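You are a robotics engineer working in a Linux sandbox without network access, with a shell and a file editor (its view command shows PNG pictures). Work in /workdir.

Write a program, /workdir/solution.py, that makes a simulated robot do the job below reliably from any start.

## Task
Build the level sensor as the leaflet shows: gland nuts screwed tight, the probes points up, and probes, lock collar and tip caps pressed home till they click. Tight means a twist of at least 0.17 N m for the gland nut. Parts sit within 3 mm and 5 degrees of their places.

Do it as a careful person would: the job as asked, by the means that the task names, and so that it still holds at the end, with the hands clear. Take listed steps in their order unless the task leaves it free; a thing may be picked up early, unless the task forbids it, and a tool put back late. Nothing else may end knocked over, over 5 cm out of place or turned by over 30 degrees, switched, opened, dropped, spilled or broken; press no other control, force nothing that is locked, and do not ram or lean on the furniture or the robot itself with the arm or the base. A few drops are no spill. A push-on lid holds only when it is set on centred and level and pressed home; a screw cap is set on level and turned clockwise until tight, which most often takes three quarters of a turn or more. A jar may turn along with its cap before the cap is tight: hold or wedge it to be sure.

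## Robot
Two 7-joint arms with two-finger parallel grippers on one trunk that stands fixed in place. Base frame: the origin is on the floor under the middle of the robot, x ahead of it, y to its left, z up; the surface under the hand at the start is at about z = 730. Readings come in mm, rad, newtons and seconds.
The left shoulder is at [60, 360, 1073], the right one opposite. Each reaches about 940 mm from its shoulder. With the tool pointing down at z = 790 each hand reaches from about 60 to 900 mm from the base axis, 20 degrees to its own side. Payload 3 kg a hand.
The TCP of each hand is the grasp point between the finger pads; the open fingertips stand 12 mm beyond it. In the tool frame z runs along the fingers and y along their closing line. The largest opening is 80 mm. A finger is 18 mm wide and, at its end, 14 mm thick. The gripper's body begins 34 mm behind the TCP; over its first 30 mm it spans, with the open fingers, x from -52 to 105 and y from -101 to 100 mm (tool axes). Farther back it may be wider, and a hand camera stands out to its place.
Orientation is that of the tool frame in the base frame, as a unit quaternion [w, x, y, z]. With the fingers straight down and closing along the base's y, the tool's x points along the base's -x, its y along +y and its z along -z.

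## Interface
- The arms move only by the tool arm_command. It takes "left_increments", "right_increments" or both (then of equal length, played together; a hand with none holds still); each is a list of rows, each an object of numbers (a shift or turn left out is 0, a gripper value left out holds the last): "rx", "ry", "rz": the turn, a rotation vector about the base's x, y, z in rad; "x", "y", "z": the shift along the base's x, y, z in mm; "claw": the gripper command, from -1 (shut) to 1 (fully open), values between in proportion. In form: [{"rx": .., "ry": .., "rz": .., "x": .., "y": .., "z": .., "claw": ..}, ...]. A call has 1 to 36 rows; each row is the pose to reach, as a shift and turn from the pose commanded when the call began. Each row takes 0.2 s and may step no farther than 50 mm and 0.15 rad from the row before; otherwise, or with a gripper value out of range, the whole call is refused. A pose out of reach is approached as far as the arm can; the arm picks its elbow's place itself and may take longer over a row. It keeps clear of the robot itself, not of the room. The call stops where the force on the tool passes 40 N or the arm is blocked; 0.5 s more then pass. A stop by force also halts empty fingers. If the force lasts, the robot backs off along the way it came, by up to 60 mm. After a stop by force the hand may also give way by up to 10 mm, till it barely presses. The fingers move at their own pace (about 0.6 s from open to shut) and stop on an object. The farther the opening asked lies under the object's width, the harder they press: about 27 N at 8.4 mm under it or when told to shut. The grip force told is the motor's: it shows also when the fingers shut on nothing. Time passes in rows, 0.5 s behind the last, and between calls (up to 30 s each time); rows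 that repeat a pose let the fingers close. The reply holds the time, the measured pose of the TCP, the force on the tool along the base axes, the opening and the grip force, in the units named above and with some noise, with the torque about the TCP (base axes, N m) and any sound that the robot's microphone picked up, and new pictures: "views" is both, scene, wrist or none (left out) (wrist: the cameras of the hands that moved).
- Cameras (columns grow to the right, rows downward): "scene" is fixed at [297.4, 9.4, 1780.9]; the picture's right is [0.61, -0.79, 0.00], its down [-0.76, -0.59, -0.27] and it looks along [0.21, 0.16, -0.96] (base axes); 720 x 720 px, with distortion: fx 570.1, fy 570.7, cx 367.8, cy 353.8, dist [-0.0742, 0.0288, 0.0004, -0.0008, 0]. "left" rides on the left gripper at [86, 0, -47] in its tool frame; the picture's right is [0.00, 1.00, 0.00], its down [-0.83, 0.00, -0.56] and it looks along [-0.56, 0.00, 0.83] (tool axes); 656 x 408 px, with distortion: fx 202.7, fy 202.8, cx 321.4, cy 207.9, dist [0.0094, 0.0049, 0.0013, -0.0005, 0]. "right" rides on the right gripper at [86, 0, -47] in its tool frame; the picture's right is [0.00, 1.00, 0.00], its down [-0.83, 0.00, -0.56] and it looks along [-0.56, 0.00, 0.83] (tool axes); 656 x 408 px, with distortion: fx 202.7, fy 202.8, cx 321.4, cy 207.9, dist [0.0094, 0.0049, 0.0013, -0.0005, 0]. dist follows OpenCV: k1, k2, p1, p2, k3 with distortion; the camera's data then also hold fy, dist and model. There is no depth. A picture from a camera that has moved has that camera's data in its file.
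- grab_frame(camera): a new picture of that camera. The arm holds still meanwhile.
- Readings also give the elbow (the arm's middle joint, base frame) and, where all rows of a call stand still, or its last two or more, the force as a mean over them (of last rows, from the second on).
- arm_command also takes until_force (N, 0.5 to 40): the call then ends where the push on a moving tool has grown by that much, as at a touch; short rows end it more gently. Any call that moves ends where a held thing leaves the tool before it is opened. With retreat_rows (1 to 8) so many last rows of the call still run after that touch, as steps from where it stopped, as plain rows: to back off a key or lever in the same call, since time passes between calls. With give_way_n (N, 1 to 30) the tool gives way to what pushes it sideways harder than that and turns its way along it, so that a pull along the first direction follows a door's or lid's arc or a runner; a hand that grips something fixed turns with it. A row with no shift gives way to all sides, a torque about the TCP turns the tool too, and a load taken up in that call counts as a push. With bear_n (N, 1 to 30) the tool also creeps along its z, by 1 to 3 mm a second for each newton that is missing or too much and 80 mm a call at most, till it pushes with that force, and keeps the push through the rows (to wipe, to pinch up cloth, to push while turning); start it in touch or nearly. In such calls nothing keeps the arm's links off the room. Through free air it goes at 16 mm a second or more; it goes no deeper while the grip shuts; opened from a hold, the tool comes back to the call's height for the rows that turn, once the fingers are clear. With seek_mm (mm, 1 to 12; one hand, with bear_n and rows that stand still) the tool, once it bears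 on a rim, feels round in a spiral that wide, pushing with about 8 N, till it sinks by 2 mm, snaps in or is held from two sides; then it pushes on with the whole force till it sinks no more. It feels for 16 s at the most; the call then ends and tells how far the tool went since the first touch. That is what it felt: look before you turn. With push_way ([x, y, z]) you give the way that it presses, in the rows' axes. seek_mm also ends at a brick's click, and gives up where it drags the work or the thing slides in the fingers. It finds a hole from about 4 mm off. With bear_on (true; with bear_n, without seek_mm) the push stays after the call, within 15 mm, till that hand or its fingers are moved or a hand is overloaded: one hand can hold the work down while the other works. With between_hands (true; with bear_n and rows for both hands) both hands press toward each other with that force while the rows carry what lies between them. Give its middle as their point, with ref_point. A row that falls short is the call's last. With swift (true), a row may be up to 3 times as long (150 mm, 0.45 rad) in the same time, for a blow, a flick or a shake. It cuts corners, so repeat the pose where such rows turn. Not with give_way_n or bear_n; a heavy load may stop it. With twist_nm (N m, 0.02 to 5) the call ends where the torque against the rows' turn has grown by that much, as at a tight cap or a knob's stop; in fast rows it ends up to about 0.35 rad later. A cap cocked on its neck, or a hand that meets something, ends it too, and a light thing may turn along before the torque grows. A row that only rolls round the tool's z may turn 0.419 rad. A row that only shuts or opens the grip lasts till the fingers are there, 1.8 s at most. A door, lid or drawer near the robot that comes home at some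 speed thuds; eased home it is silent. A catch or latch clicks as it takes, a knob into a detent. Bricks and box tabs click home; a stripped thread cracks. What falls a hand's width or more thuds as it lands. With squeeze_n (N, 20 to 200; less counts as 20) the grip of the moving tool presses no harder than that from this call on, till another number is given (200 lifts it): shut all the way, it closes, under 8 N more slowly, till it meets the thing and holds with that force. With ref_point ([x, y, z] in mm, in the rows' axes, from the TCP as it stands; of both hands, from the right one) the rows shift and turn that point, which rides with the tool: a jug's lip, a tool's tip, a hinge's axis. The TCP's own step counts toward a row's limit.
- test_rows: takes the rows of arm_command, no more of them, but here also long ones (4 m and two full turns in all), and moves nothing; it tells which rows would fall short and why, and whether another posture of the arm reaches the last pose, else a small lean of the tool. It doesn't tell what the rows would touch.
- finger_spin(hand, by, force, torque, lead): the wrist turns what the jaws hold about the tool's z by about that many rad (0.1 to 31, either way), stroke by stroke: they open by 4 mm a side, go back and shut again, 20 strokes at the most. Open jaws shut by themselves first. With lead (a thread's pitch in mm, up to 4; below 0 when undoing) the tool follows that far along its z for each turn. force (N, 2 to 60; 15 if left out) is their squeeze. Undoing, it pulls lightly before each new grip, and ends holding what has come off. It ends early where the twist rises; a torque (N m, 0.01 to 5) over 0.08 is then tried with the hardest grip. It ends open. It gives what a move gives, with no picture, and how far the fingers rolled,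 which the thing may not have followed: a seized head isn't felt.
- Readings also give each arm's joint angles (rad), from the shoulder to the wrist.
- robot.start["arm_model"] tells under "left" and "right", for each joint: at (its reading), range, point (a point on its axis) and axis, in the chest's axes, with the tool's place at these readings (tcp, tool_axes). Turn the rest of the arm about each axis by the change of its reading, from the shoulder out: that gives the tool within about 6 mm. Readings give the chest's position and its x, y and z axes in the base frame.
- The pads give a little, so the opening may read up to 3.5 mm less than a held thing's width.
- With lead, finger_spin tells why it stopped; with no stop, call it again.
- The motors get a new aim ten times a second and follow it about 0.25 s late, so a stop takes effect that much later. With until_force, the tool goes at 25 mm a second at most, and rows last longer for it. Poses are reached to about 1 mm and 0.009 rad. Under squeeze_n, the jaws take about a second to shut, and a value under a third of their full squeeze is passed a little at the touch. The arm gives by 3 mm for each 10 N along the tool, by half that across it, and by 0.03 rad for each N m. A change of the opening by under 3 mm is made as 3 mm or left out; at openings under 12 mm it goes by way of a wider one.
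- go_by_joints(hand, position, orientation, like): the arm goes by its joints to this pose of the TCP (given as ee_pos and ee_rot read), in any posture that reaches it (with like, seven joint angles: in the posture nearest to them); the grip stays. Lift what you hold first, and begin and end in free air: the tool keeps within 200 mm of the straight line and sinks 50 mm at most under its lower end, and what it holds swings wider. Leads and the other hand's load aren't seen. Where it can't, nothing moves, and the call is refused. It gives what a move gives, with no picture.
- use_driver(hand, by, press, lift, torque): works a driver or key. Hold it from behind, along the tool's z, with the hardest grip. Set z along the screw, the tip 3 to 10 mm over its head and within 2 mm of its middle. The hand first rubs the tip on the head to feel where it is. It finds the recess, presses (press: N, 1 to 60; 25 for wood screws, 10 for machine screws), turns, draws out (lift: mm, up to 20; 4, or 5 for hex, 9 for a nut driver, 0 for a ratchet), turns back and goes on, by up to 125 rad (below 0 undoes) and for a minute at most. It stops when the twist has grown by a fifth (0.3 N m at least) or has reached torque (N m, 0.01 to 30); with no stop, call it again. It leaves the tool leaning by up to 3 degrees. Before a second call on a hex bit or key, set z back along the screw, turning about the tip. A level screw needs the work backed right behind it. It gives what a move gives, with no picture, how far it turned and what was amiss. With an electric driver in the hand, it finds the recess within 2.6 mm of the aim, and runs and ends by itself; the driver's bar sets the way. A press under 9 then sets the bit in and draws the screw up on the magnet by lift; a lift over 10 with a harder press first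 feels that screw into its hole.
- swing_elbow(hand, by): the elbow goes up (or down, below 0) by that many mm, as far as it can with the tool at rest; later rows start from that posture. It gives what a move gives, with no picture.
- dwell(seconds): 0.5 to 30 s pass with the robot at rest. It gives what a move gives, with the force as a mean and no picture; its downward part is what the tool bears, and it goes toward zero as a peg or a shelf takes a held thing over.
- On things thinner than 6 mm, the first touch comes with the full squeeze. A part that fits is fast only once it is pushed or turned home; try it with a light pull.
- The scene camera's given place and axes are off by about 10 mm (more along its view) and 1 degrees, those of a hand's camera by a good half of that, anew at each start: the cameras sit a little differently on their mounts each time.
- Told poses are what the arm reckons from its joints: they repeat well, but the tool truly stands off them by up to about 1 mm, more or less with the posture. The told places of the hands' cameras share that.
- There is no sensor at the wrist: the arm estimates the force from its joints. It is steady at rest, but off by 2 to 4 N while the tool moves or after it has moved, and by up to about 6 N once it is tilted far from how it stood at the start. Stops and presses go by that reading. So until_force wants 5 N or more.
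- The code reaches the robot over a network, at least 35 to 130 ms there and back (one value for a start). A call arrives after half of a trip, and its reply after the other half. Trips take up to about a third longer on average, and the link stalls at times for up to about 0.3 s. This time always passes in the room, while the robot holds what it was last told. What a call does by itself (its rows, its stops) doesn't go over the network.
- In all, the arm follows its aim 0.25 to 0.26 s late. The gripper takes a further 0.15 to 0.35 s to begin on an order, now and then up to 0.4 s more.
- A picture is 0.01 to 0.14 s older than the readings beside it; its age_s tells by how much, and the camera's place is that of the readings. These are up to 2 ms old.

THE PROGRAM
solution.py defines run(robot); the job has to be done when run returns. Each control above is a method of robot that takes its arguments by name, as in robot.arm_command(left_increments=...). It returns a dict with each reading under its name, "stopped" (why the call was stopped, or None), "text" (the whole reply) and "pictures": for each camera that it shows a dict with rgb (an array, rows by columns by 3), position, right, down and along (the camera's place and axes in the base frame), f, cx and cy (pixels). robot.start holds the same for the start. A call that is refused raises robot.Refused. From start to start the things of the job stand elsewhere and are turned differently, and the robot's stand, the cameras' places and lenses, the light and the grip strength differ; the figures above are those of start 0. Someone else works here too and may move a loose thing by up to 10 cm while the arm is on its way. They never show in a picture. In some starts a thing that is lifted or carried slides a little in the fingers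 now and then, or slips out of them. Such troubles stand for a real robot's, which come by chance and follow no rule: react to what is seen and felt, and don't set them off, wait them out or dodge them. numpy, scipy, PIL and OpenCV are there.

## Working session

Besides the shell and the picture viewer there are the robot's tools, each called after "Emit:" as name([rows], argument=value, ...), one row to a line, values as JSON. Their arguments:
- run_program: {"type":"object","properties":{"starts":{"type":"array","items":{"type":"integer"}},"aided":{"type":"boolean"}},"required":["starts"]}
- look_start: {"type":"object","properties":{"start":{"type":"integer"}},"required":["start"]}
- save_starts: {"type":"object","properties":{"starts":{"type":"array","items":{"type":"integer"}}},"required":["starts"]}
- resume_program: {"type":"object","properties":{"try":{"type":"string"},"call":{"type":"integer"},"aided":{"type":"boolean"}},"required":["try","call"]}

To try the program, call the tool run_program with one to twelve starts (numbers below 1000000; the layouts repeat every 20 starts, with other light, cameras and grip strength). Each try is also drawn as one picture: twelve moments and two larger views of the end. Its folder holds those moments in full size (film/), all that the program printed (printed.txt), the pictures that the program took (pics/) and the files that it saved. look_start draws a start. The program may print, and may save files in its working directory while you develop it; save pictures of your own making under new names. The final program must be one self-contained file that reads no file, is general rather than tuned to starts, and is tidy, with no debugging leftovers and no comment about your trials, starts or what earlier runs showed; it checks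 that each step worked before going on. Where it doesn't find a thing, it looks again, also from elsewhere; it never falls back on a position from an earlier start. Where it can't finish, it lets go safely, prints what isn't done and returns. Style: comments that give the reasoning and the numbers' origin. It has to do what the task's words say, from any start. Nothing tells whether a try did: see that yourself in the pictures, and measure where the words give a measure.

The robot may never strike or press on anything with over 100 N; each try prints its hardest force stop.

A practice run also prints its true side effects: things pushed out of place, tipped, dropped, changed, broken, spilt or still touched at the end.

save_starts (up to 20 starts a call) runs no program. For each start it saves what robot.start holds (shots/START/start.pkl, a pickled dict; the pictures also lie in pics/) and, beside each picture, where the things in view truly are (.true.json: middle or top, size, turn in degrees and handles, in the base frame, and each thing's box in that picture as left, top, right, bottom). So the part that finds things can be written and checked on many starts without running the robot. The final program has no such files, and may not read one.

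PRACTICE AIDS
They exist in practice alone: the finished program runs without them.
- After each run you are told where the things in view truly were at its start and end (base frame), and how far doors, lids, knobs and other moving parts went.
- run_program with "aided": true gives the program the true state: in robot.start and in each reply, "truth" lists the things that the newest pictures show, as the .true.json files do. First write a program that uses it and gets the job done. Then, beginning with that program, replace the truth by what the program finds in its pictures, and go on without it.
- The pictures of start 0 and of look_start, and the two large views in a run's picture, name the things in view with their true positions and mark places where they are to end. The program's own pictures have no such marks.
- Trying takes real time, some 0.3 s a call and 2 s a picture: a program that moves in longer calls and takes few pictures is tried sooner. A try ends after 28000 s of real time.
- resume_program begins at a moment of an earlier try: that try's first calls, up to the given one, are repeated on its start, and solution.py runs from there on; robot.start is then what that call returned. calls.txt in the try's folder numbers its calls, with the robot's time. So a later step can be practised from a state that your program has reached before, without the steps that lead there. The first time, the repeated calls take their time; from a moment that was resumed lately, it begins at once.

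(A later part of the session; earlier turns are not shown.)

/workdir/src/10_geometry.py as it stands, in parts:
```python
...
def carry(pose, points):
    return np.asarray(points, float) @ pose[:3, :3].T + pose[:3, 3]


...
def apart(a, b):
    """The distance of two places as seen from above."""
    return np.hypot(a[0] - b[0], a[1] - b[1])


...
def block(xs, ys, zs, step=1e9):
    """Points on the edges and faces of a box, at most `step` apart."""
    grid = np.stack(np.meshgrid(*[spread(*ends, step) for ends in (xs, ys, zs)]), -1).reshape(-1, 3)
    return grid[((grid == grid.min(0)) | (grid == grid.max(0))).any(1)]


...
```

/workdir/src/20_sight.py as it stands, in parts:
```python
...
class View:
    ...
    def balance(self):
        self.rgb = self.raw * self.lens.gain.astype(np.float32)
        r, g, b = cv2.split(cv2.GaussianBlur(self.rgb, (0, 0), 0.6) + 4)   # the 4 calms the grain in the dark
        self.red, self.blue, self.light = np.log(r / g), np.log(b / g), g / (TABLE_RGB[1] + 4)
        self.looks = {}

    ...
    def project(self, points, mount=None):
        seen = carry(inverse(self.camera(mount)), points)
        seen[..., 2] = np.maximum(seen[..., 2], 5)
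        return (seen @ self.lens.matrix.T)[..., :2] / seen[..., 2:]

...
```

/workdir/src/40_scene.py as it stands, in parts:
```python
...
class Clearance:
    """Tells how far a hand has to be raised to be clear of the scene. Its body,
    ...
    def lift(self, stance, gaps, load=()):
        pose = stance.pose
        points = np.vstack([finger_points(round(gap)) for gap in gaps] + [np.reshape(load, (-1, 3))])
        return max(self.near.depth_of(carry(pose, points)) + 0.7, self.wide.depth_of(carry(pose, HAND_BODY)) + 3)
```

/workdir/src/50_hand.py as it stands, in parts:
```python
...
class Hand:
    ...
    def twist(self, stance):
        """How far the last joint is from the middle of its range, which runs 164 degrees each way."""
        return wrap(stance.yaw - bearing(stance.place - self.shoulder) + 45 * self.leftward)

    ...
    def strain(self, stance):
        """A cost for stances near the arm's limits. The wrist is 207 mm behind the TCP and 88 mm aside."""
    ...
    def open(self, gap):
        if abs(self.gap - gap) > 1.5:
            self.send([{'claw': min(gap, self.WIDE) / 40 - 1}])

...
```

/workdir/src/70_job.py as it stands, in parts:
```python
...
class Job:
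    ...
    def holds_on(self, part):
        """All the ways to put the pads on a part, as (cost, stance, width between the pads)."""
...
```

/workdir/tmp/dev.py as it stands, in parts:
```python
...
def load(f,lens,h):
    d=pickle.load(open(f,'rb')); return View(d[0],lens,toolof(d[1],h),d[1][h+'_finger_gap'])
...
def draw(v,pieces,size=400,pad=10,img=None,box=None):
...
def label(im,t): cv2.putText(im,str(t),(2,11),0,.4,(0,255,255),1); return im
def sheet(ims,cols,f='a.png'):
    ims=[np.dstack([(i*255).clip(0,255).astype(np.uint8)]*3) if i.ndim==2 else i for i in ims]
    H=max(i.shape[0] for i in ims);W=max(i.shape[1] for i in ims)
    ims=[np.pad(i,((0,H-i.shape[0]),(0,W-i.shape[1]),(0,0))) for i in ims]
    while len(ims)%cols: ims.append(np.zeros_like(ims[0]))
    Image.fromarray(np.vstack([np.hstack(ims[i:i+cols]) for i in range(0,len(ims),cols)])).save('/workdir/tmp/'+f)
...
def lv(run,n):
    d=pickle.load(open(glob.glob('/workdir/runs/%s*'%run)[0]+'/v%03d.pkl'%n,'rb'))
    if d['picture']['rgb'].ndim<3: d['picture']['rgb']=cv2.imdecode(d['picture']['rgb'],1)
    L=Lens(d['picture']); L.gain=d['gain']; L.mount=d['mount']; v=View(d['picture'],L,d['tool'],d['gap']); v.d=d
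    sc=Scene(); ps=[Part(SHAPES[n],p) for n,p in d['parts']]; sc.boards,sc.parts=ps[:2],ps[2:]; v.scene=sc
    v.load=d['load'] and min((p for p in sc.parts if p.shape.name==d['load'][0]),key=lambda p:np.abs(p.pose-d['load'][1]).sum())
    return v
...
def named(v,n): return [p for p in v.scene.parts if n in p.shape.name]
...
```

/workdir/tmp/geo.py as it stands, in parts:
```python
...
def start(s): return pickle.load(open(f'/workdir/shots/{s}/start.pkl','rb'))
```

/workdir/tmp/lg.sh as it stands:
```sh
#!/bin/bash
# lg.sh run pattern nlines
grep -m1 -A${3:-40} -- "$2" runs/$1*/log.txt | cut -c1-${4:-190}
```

View /workdir/tmp/a.png

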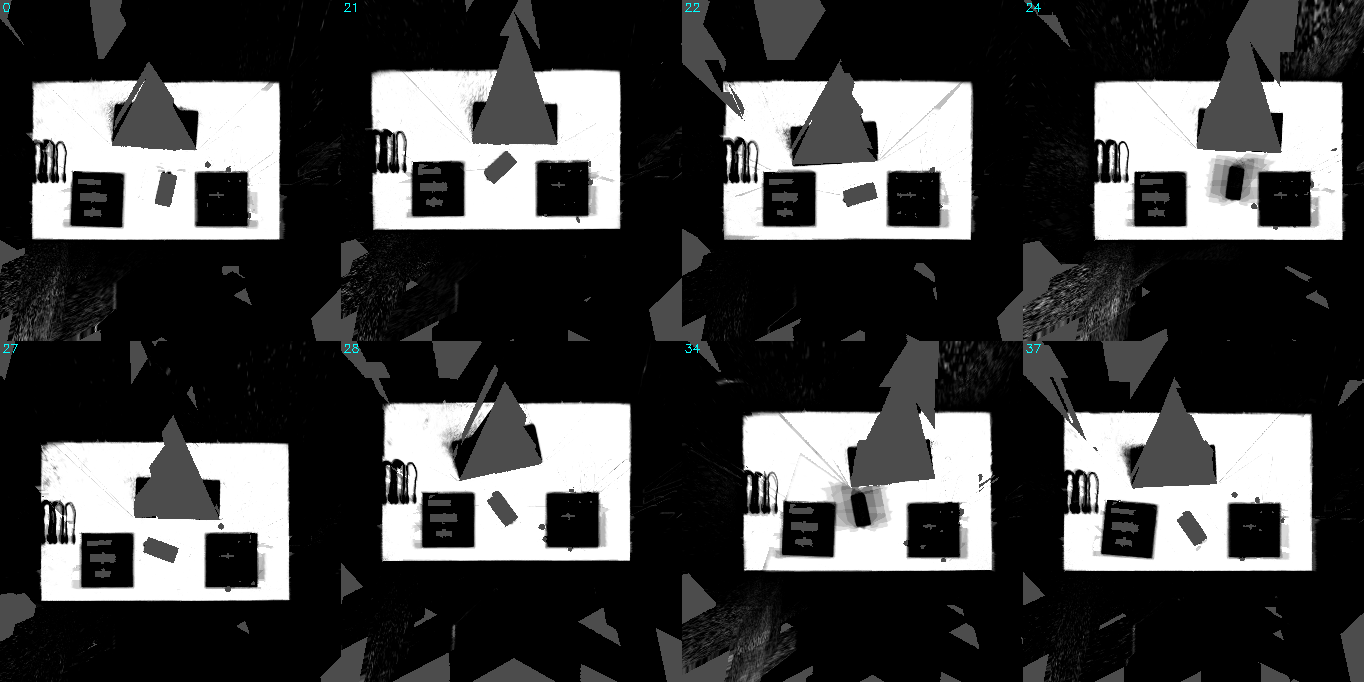

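```bash
cd /workdir && cat >> tmp/dev.py <<'E'
class FakeRobot:
    class Refused(Exception): pass
    def __init__(s): s.start=pickle.load(open('/workdir/shots/0/start.pkl','rb'))
    def test_rows(s,**k): return {'text':''}
def fakejob(v):
    j=Job(FakeRobot()); j.scene.boards,j.scene.parts=v.scene.boards,v.scene.parts; j.head=named(v,'head')[0]; j.hand=j.hands[v.d['side']]; j.hand.margin=12
    j.rooms=[Clearance(j.scene,m) for m in (1.5,4)]; return j
E
cat > tmp/t12.py <<'E'
exec(open('tmp/dev.py').read())
v=lv('013_start27',43); j=fakejob(v); nut=min(named(v,'nut'),key=lambda p:apart(p.middle,(624,-5)))
room=Clearance(j.scene,1,[nut]); out=[]
for cost,st,w in j.holds_on(nut):
    out.append((room.lift(st,[w,w+5]),st.yaw,st.lean,j.hand.strain(st),j.hand.twist(st)))
for o in sorted(out)[:12]: print(np.array(o))
print([(p.shape.name,p.foot) for p in j.scene.parts][:6])
E
python tmp/t12.py; tmp/lg.sh 013_start37 "== gland nut at" 140 | grep -v "look v\|fit(\|track" | head -70
```

```text
[ 10.57 345.     0.     1.84 -92.22]
[ 13.47 240.    12.      inf 162.81]
[ 30.96 345.    12.     1.84 -92.17]
[ 37.47 225.    12.     8.51 147.79]
[ 45.98 225.    24.     8.52 147.81]
[ 46.57 240.     0.      inf 162.78]
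[ 52.66   0.    24.     1.54 -77.15]
[ 52.66  15.    24.     1.24 -62.18]
[ 54.16  60.    12.     0.35 -17.26]
[ 56.19  45.    24.     0.65 -32.25]
[ 61.47 180.    12.     2.05 102.74]
[ 61.47 195.    12.     2.36 117.76]
[('leaflet', array([663.95, 216.94, 730.  ])), ('spacer bar', array([474.53, -14.84, 751.  ])), ('green sleeve', array([544.64, -34.46, 739.  ])), ('yellow sleeve', array([544.94, -89.46, 739.  ])), ('red sleeve', array([ 545.24, -144.46,  739.  ])), ('gland nut', array([623.97,  -4.7 , 730.43]))]
 195.6 #162 == gland nut at the cable gland round 0
 215.8 #180   best 0.68 gland nut [463.6   5.  745.2] t28 err [-0.4  1.   2.2] truetilt 28
 215.8 #180   pick
 232.2 #191   take gland nut [463.2   4.3 745.2] t28 gap 22.8 stance [461.3   4.2 753.2] 1 -0 grip [-6.1  0.  15.9]
 232.2 #191   offer
 237.2 #195   regard steady 0.65 z 0.69 free 0.70 dfoot [-0.4  0.4  0. ] dlean 0.0 err [-0.2  1.4  2.3] truetilt 1
 242.6 #201     arm_command 6 [464.2, 143.5, 808.3] [2.8, 1.1, -2.3] 22.8 stopped in row 5 (right hand): TOUCH  
 244.0 #201   screw
 244.0 #202     arm_command 5 [464.3, 143.5, 808.3] [2.7, 1.1, -2.3] 22.8 stopped in row 2 (right hand): TOUCH  
 246.2 #203   release [465.  144.  808.2] 90 28
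 253.9 #212     finger_spin  [463.5, 141.3, 804.4] [1.1, 1.2, -2.4] 36.0 None  18.675
 319.6 #213     finger_spin  [462.5, 139.4, 803.4] [2.1, 0.6, -0.3] 36.4 None  15.708
 385.4 #214     finger_spin  [462.0, 141.4, 804.3] [0.4, 1.0, -1.2] 36.8 None  8.674
 449.0 #215     finger_spin  [461.8, 141.3, 805.7] [2.0, -0.1, -0.6] 35.3 the twist at the wrist rose to the torque asked for  8.849
 502.2 #215 == gland nut at the cable gland round 1
 509.4 #223   found_in (array([-0.4,  0.5,  2.3]), 't0.7', 'err [-0.1  1.1  2.3] truetilt 0') clicks 0
 509.4 #223 DONE gland nut at the cable gland
 509.4 #223 == gland nut in the middle round 0
 523.2 #236   best 0.67 gland nut [782.8  43.  740.3] t0 err [-0.2  1.   1.3] truetilt 0
 523.2 #236   pick
 535.5 #247   take gland nut [784.   42.1 740.3] t0 gap 22.8 stance [782.8  41.8 748.2] 15 -20 grip [ 4.7  0.  16.3]
 535.5 #247   offer
 543.1 #252   regard steady 0.52 z 0.76 free 0.76 dfoot [ 0.1  0.2 -1.6] dlean -0.3 err [-1.   1.1  2.2] truetilt 1
 548.4 #258     arm_command 6 [508.8, 140.8, 806.7] [0.6, 0.7, -1.0] 22.8 stopped in row 5 (right hand): TOUCH  
 549.9 #258   screw
 549.9 #259     arm_command 5 [508.8, 140.8, 806.7] [0.8, 0.7, -0.6] 22.8 stopped in row 3 (right hand): TOUCH  
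 552.3 #260   release [508.8 140.8 806.7] 134 -21
 558.6 #267     finger_spin  [506.3, 140.6, 804.3] [1.9, 0.8, -2.5] 36.8 None  18.675
 624.3 #268     finger_spin  [505.0, 139.2, 802.7] [0.9, 1.4, -1.7] 35.7 the twist at the wrist rose to the torque asked for  11.153
 684.9 #268 == gland nut in the middle round 1
 691.8 #276   found_in (array([-0.1,  0.2,  1.6]), 't0.8', 'err [-1.   0.5  1.6] truetilt 0') clicks 0
 691.8 #276 DONE gland nut in the middle
 691.8 #276 == gland nut on the outer stud round 0
 708.6 #288   best 0.74 gland nut [756.1 -68.5 743.7] t86 err [0.1 0.5 1.7] truetilt 90
 708.6 #288   pick
 721.8 #299   take gland nut [755.5 -68.2 743.7] t86 gap 22.8 stance [751.8 -67.8 747.2] 174 -12 grip [-4.3  0.   5.1]
 721.8 #299   set_down
 721.8 #300    test: right hand would fall short: row 4, 5, 6 (row 4: joint 6 at its end (1 is at the shoulder); short by 47.0 mm and 0.157 rad; another posture of the arm reaches the last p
 731.2 #306     arm_command 6 [470.6, -266.5, 744.8] [2.0, 1.6, -0.7] 22.8 stopped in row 7 (right hand): TOUCH  
 734.6 #307   release [ 470.6 -266.5  744.8] 150 50
 734.6 #307 == gland nut on the outer stud round 1
 734.6 #307   found_in None clicks 0
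 746.9 #319   best 0.61 gland nut [ 471.6 -268.2  740.1] t0 err [-0.4  0.8  1.1] truetilt 0
 746.9 #319   pick
 754.6 #325   take gland nut [ 471.3 -268.2  740.1] t0 gap 22.8 stance [ 471.1 -268.5  748.9] 60 -0 grip [-0.3  0.  17.8]
 754.6 #325   offer
 759.2 #329   regard steady 0.67 z 0.70 free 0.73 dfoot [ 0.8 -0.  -1.1] dlean -3.3 err [0.5 0.9 2.9] truetilt 1
 764.5 #335     arm_command 6 [546.8, 141.3, 813.0] [0.1, 0.7, -0.7] 22.8 stopped in row 3 (right hand): TOUCH  
 769.4 #340     arm_command 6 [547.1, 142.5, 813.0] [0.8, 1.1, -1.1] 22.8 stopped in row 5 (right hand): TOUCH  
 774.6 #345     arm_command 6 [545.9, 141.7, 813.0] [0.5, 1.3, -0.5] 22.8 stopped in row 5 (right hand): TOUCH  
 779.7 #350     arm_command 6 [546.6, 139.9, 813.0] [0.5, 0.8, -0.4] 22.8 stopped in row 5 (right hand): TOUCH  
 785.0 #355     arm_command 6 [547.9, 139.3, 813.0] [-0.1, 0.2, -0.5] 22.8 stopped in row 5 (right hand): TOUCH  
 789.1 #359     arm_command 6 [548.8, 141.1, 813.0] [-0.1, -0.4, -0.3] 22.8 stopped in row 5 (right hand): TOUCH  
 794.3 #364     arm_command 6 [548.6, 142.0, 813.0] [0.2, 0.3, -1.1] 22.8 stopped in row 4 (right hand): TOUCH  
 801.0 #369     arm_command 6 [545.4, 144.1, 812.9] [1.2, -0.3, -0.3] 22.8 stopped in row 5 (right hand): TOUCH  
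 806.2 #374     arm_command 6 [544.7, 142.5, 812.8] [1.1, 1.8, -0.3] 22.8 stopped in row 5 (right hand): TOUCH  
 809.5 #377     arm_command 6 [543.9, 140.0, 813.0] [1.2, 0.9, -0.6] 22.8 stopped in row 5 (right hand): TOUCH  
 814.6 #382     arm_command 6 [545.0, 139.4, 813.0] [0.3, 0.5, 0.1] 22.8 stopped in row 5 (right hand): TOUCH  
 819.8 #387     arm_command 6 [546.7, 137.5, 813.0] [1.4, -0.1, -1.9] 22.8 stopped in row 5 (right hand): TOUCH  
 823.1 #390     arm_command 6 [548.6, 138.2, 813.0] [2.3, -0.5, -0.9] 22.8 stopped in row 5 (right hand): TOUCH  
 828.3 #395     arm_command 6 [550.0, 139.4, 811.2] [1.3, -0.5, -1.0] 22.8 stopped in row 5 (right hand): TOUCH  
 833.6 #400     arm_command 6 [551.1, 141.5, 812.6] [1.7, -0.8, -0.1] 22.8 stopped in row 5 (right hand): TOUCH  
 839.0 #405     arm_command 6 [548.9, 143.3, 812.8] [0.5, -0.3, -0.7] 22.8 stopped in row 5 (right hand): TOUCH  
 843.2 #409     arm_command 6 [547.5, 144.1, 812.7] [0.9, -0.1, -1.3] 22.8 stopped in row 5 (right hand): TOUCH  
 846.2 #411 MISHAP in offer the gland nut on the outer stud did not go in
 846.2 #411 == gland nut on the outer stud round 2
 846.2 #411   offer
 847.8 #414   regard steady 0.21 z 0.72 free 0.76 dfoot [ 1.1 -0.  -2.9] dlean -3.8 err [0.2 0.3 3.1] truetilt 1
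 853.1 #420     arm_command 6 [549.1, 140.1, 812.0] [0.1, 0.7, -0.1] 22.8 stopped in row 4 (right hand): TOUCH  
 858.1 #425     arm_command 6 [548.1, 141.2, 812.3] [0.6, 1.8, -0.5] 22.8 stopped in row 5 (right hand): TOUCH  
```

```bash
cd /workdir && cat > tmp/t13.py <<'E'
exec(open('tmp/dev.py').read())
def calviews(run,side):
    vs=[lv(run,n) for n in (range(3,7) if side=='right' else range(7,11))]
    later=next(v for v in (lv(run,n) for n in range(11,60)) if v.d['side']==side)
    L=vs[0].lens; L.mount=later.d['mount']; L.gain=later.d['gain']
    for v in vs: v.lens=L; v.balance()
    return vs,later.scene.boards[side=='right']
if __name__=='__main__':
  ims=[]
  for s in (0,21,28,37):
    for side in ('left','right'):
        vs,b=calviews('013_start%d'%s,side); v=vs[1]
        for sg in (-1,1):
            box=carry(v.tool,block((-9.3,9.3),sorted(sg*(v.gap/2+np.array([0,8.7]))),(-5.4,8.8)))
            im=draw(v,[v.project(box)],300,14,img=v.rgb**0.7*6); ims.append(label(im,(s,side)))
  sheet(ims,8)
E
python tmp/t13.py
```

```text
(no output)
```

View /workdir/tmp/a.png

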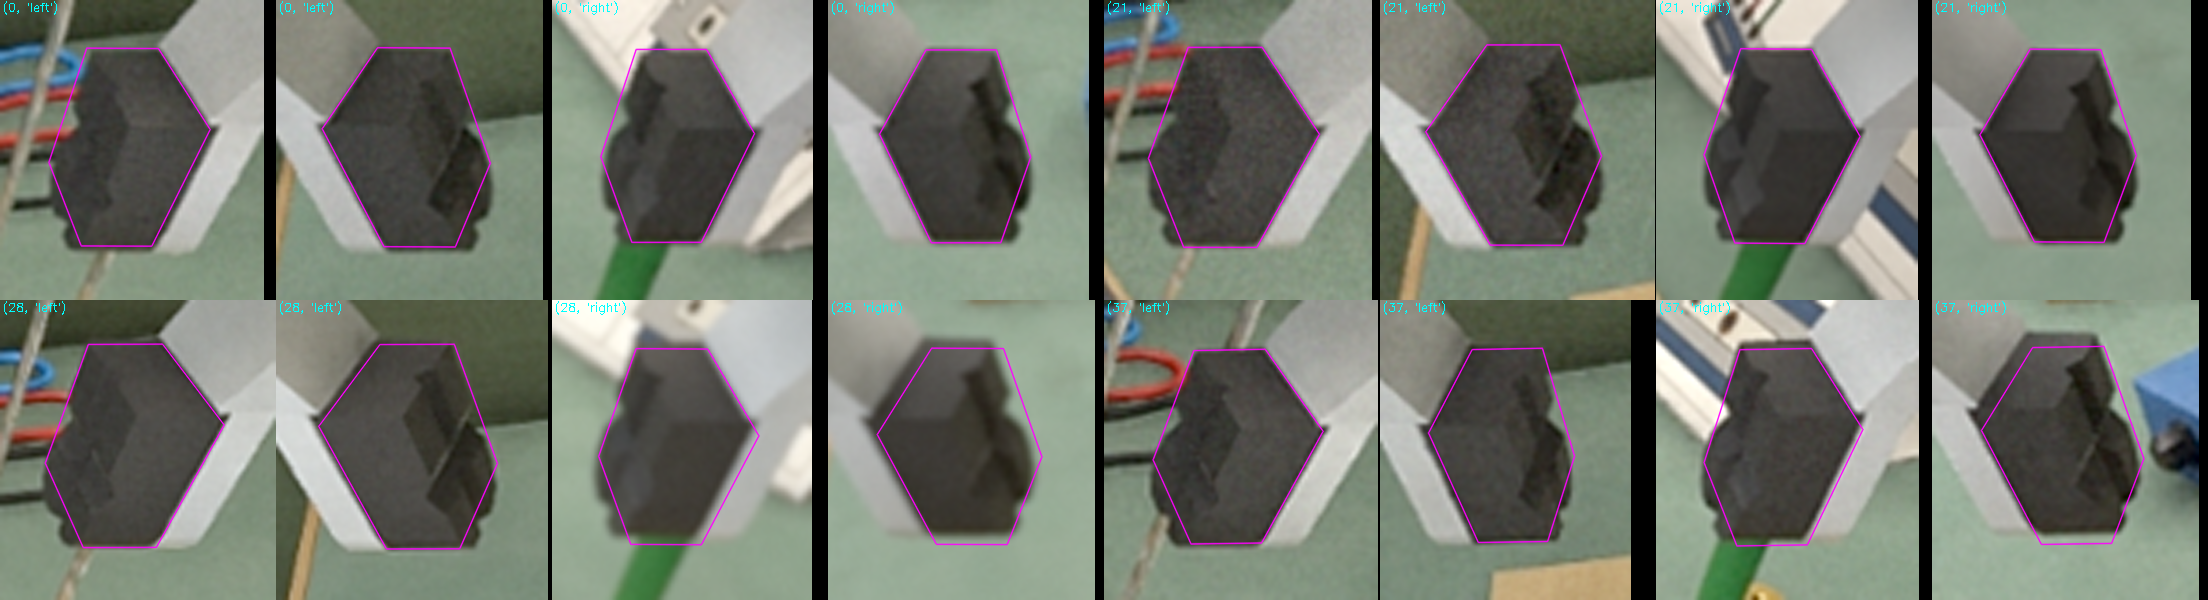

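```bash
cd /workdir; wc -l src/*; cat src/00_head* src/10_geometry*
```

```text
    9 src/00_head.py
  115 src/10_geometry.py
  224 src/20_sight.py
  137 src/30_things.py
  173 src/40_scene.py
  226 src/50_hand.py
  111 src/60_survey.py
  511 src/70_job.py
 1506 total
"""Builds the level sensor as its leaflet shows.

The hand cameras are calibrated on the two boards, and every part is found by its
colour and measured by fitting its shape to the edges in several pictures. The left
hand stands the head where both arms reach it and brings gasket, plate and probes;
the right hand brings nuts, sleeves, spacer, collar and caps. Each step goes round
the same loop - look, pick, measure in the fingers, feel the way in, fasten - till
pictures, clicks and twist agree that the part is home.
"""
import itertools
import re
from collections import namedtuple
from functools import lru_cache

import cv2
import numpy as np
from scipy.ndimage import map_coordinates
from scipy.spatial.transform import Rotation

# ---------------------------------------------------------------------------
# Geometry. Lengths are in mm and angles in degrees; a pose is a 4 x 4 matrix.
# ---------------------------------------------------------------------------

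UP = np.array([0., 0., 1.])
FINGERS_DOWN = np.diag([-1., 1., -1., 1.])


def pose_of(place, rotation=np.eye(3)):
    pose = np.eye(4)
    pose[:3, :3], pose[:3, 3] = rotation, place
    return pose


def frame(place=(0, 0, 0), yaw=0., tilt=0.):
    """The pose whose z axis leans by `tilt` toward the bearing `yaw`."""
    (cy, ct), (sy, st) = np.cos(np.radians([yaw, tilt])), np.sin(np.radians([yaw, tilt]))
    return pose_of(place, [[cy * ct, -sy, cy * st], [sy * ct, cy, sy * st], [-st, 0, ct]])


def nudge(step):
    """The pose of a shift (mm) and a rotation vector (degrees)."""
    return pose_of(step[:3], cv2.Rodrigues(np.radians(step[3:6]))[0])


def inverse(pose):
    return pose_of(-pose[:3, 3] @ pose[:3, :3], pose[:3, :3].T)


def carry(pose, points):
    return np.asarray(points, float) @ pose[:3, :3].T + pose[:3, 3]


def bearing(vector):
    return np.degrees(np.arctan2(vector[1], vector[0]))


def heading(yaw):
    return frame(yaw=yaw)[:3, 0]


def tilt_of(pose):
    return np.degrees(np.arccos(np.clip(pose[2, 2], -1, 1)))


def wrap(angle, period=360):
    return (angle + period / 2) % period - period / 2


def apart(a, b):
    """The distance of two places as seen from above."""
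    return np.hypot(a[0] - b[0], a[1] - b[1])


def spread(low, high, step):
    return np.linspace(low, high, int(np.ceil(abs(high - low) / step)) + 1)


def block(xs, ys, zs, step=1e9):
    """Points on the edges and faces of a box, at most `step` apart."""
    grid = np.stack(np.meshgrid(*[spread(*ends, step) for ends in (xs, ys, zs)]), -1).reshape(-1, 3)
    return grid[((grid == grid.min(0)) | (grid == grid.max(0))).any(1)]


def slab(length, width, zs, at=(0, 0), step=1e9):
    return block((-length / 2, length / 2), (-width / 2, width / 2), zs, step) + (*at, 0)


def lathe(profile, at=(0, 0), sides=20):
    """Points on a body of revolution with this profile of (radius, height)."""
    angles = np.arange(sides) * 2 * np.pi / sides
    return np.vstack([np.c_[at[0] + r * np.cos(angles), at[1] + r * np.sin(angles), np.full(sides, z)]
                      for r, z in profile])


def rod(radius, zs, at=(0, 0), sides=12):
    return lathe([(radius, z) for z in zs], at, sides)


class Stance(namedtuple('Stance', 'place yaw lean')):
    """A pose of the TCP with a level closing line. The camera looks along
    `yaw`, and a positive `lean` raises it. Unlike a matrix, the yaw keeps
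    count of whole turns, as the wrist has to."""

    @property
    def pose(self):
        return frame(self.place, self.yaw, self.lean) @ FINGERS_DOWN

    def shifted(self, step):
        return self._replace(place=self.place + step)

    def raised(self, by):
        return self.shifted(UP * by)


def path_through(stances, shift, turn):
    """The way through these stances in steps of at most `shift` and `turn`, without its start."""
    path = []
    for a, b in zip(stances, stances[1:]):
        steps = max(np.linalg.norm(b.place - a.place) / shift, np.hypot(b.yaw - a.yaw, b.lean - a.lean) / turn)
        path += [Stance(*[p + (q - p) * share for p, q in zip(a, b)]) for share in spread(0, 1, 1 / max(steps, 1))[1:]]
    return path
```

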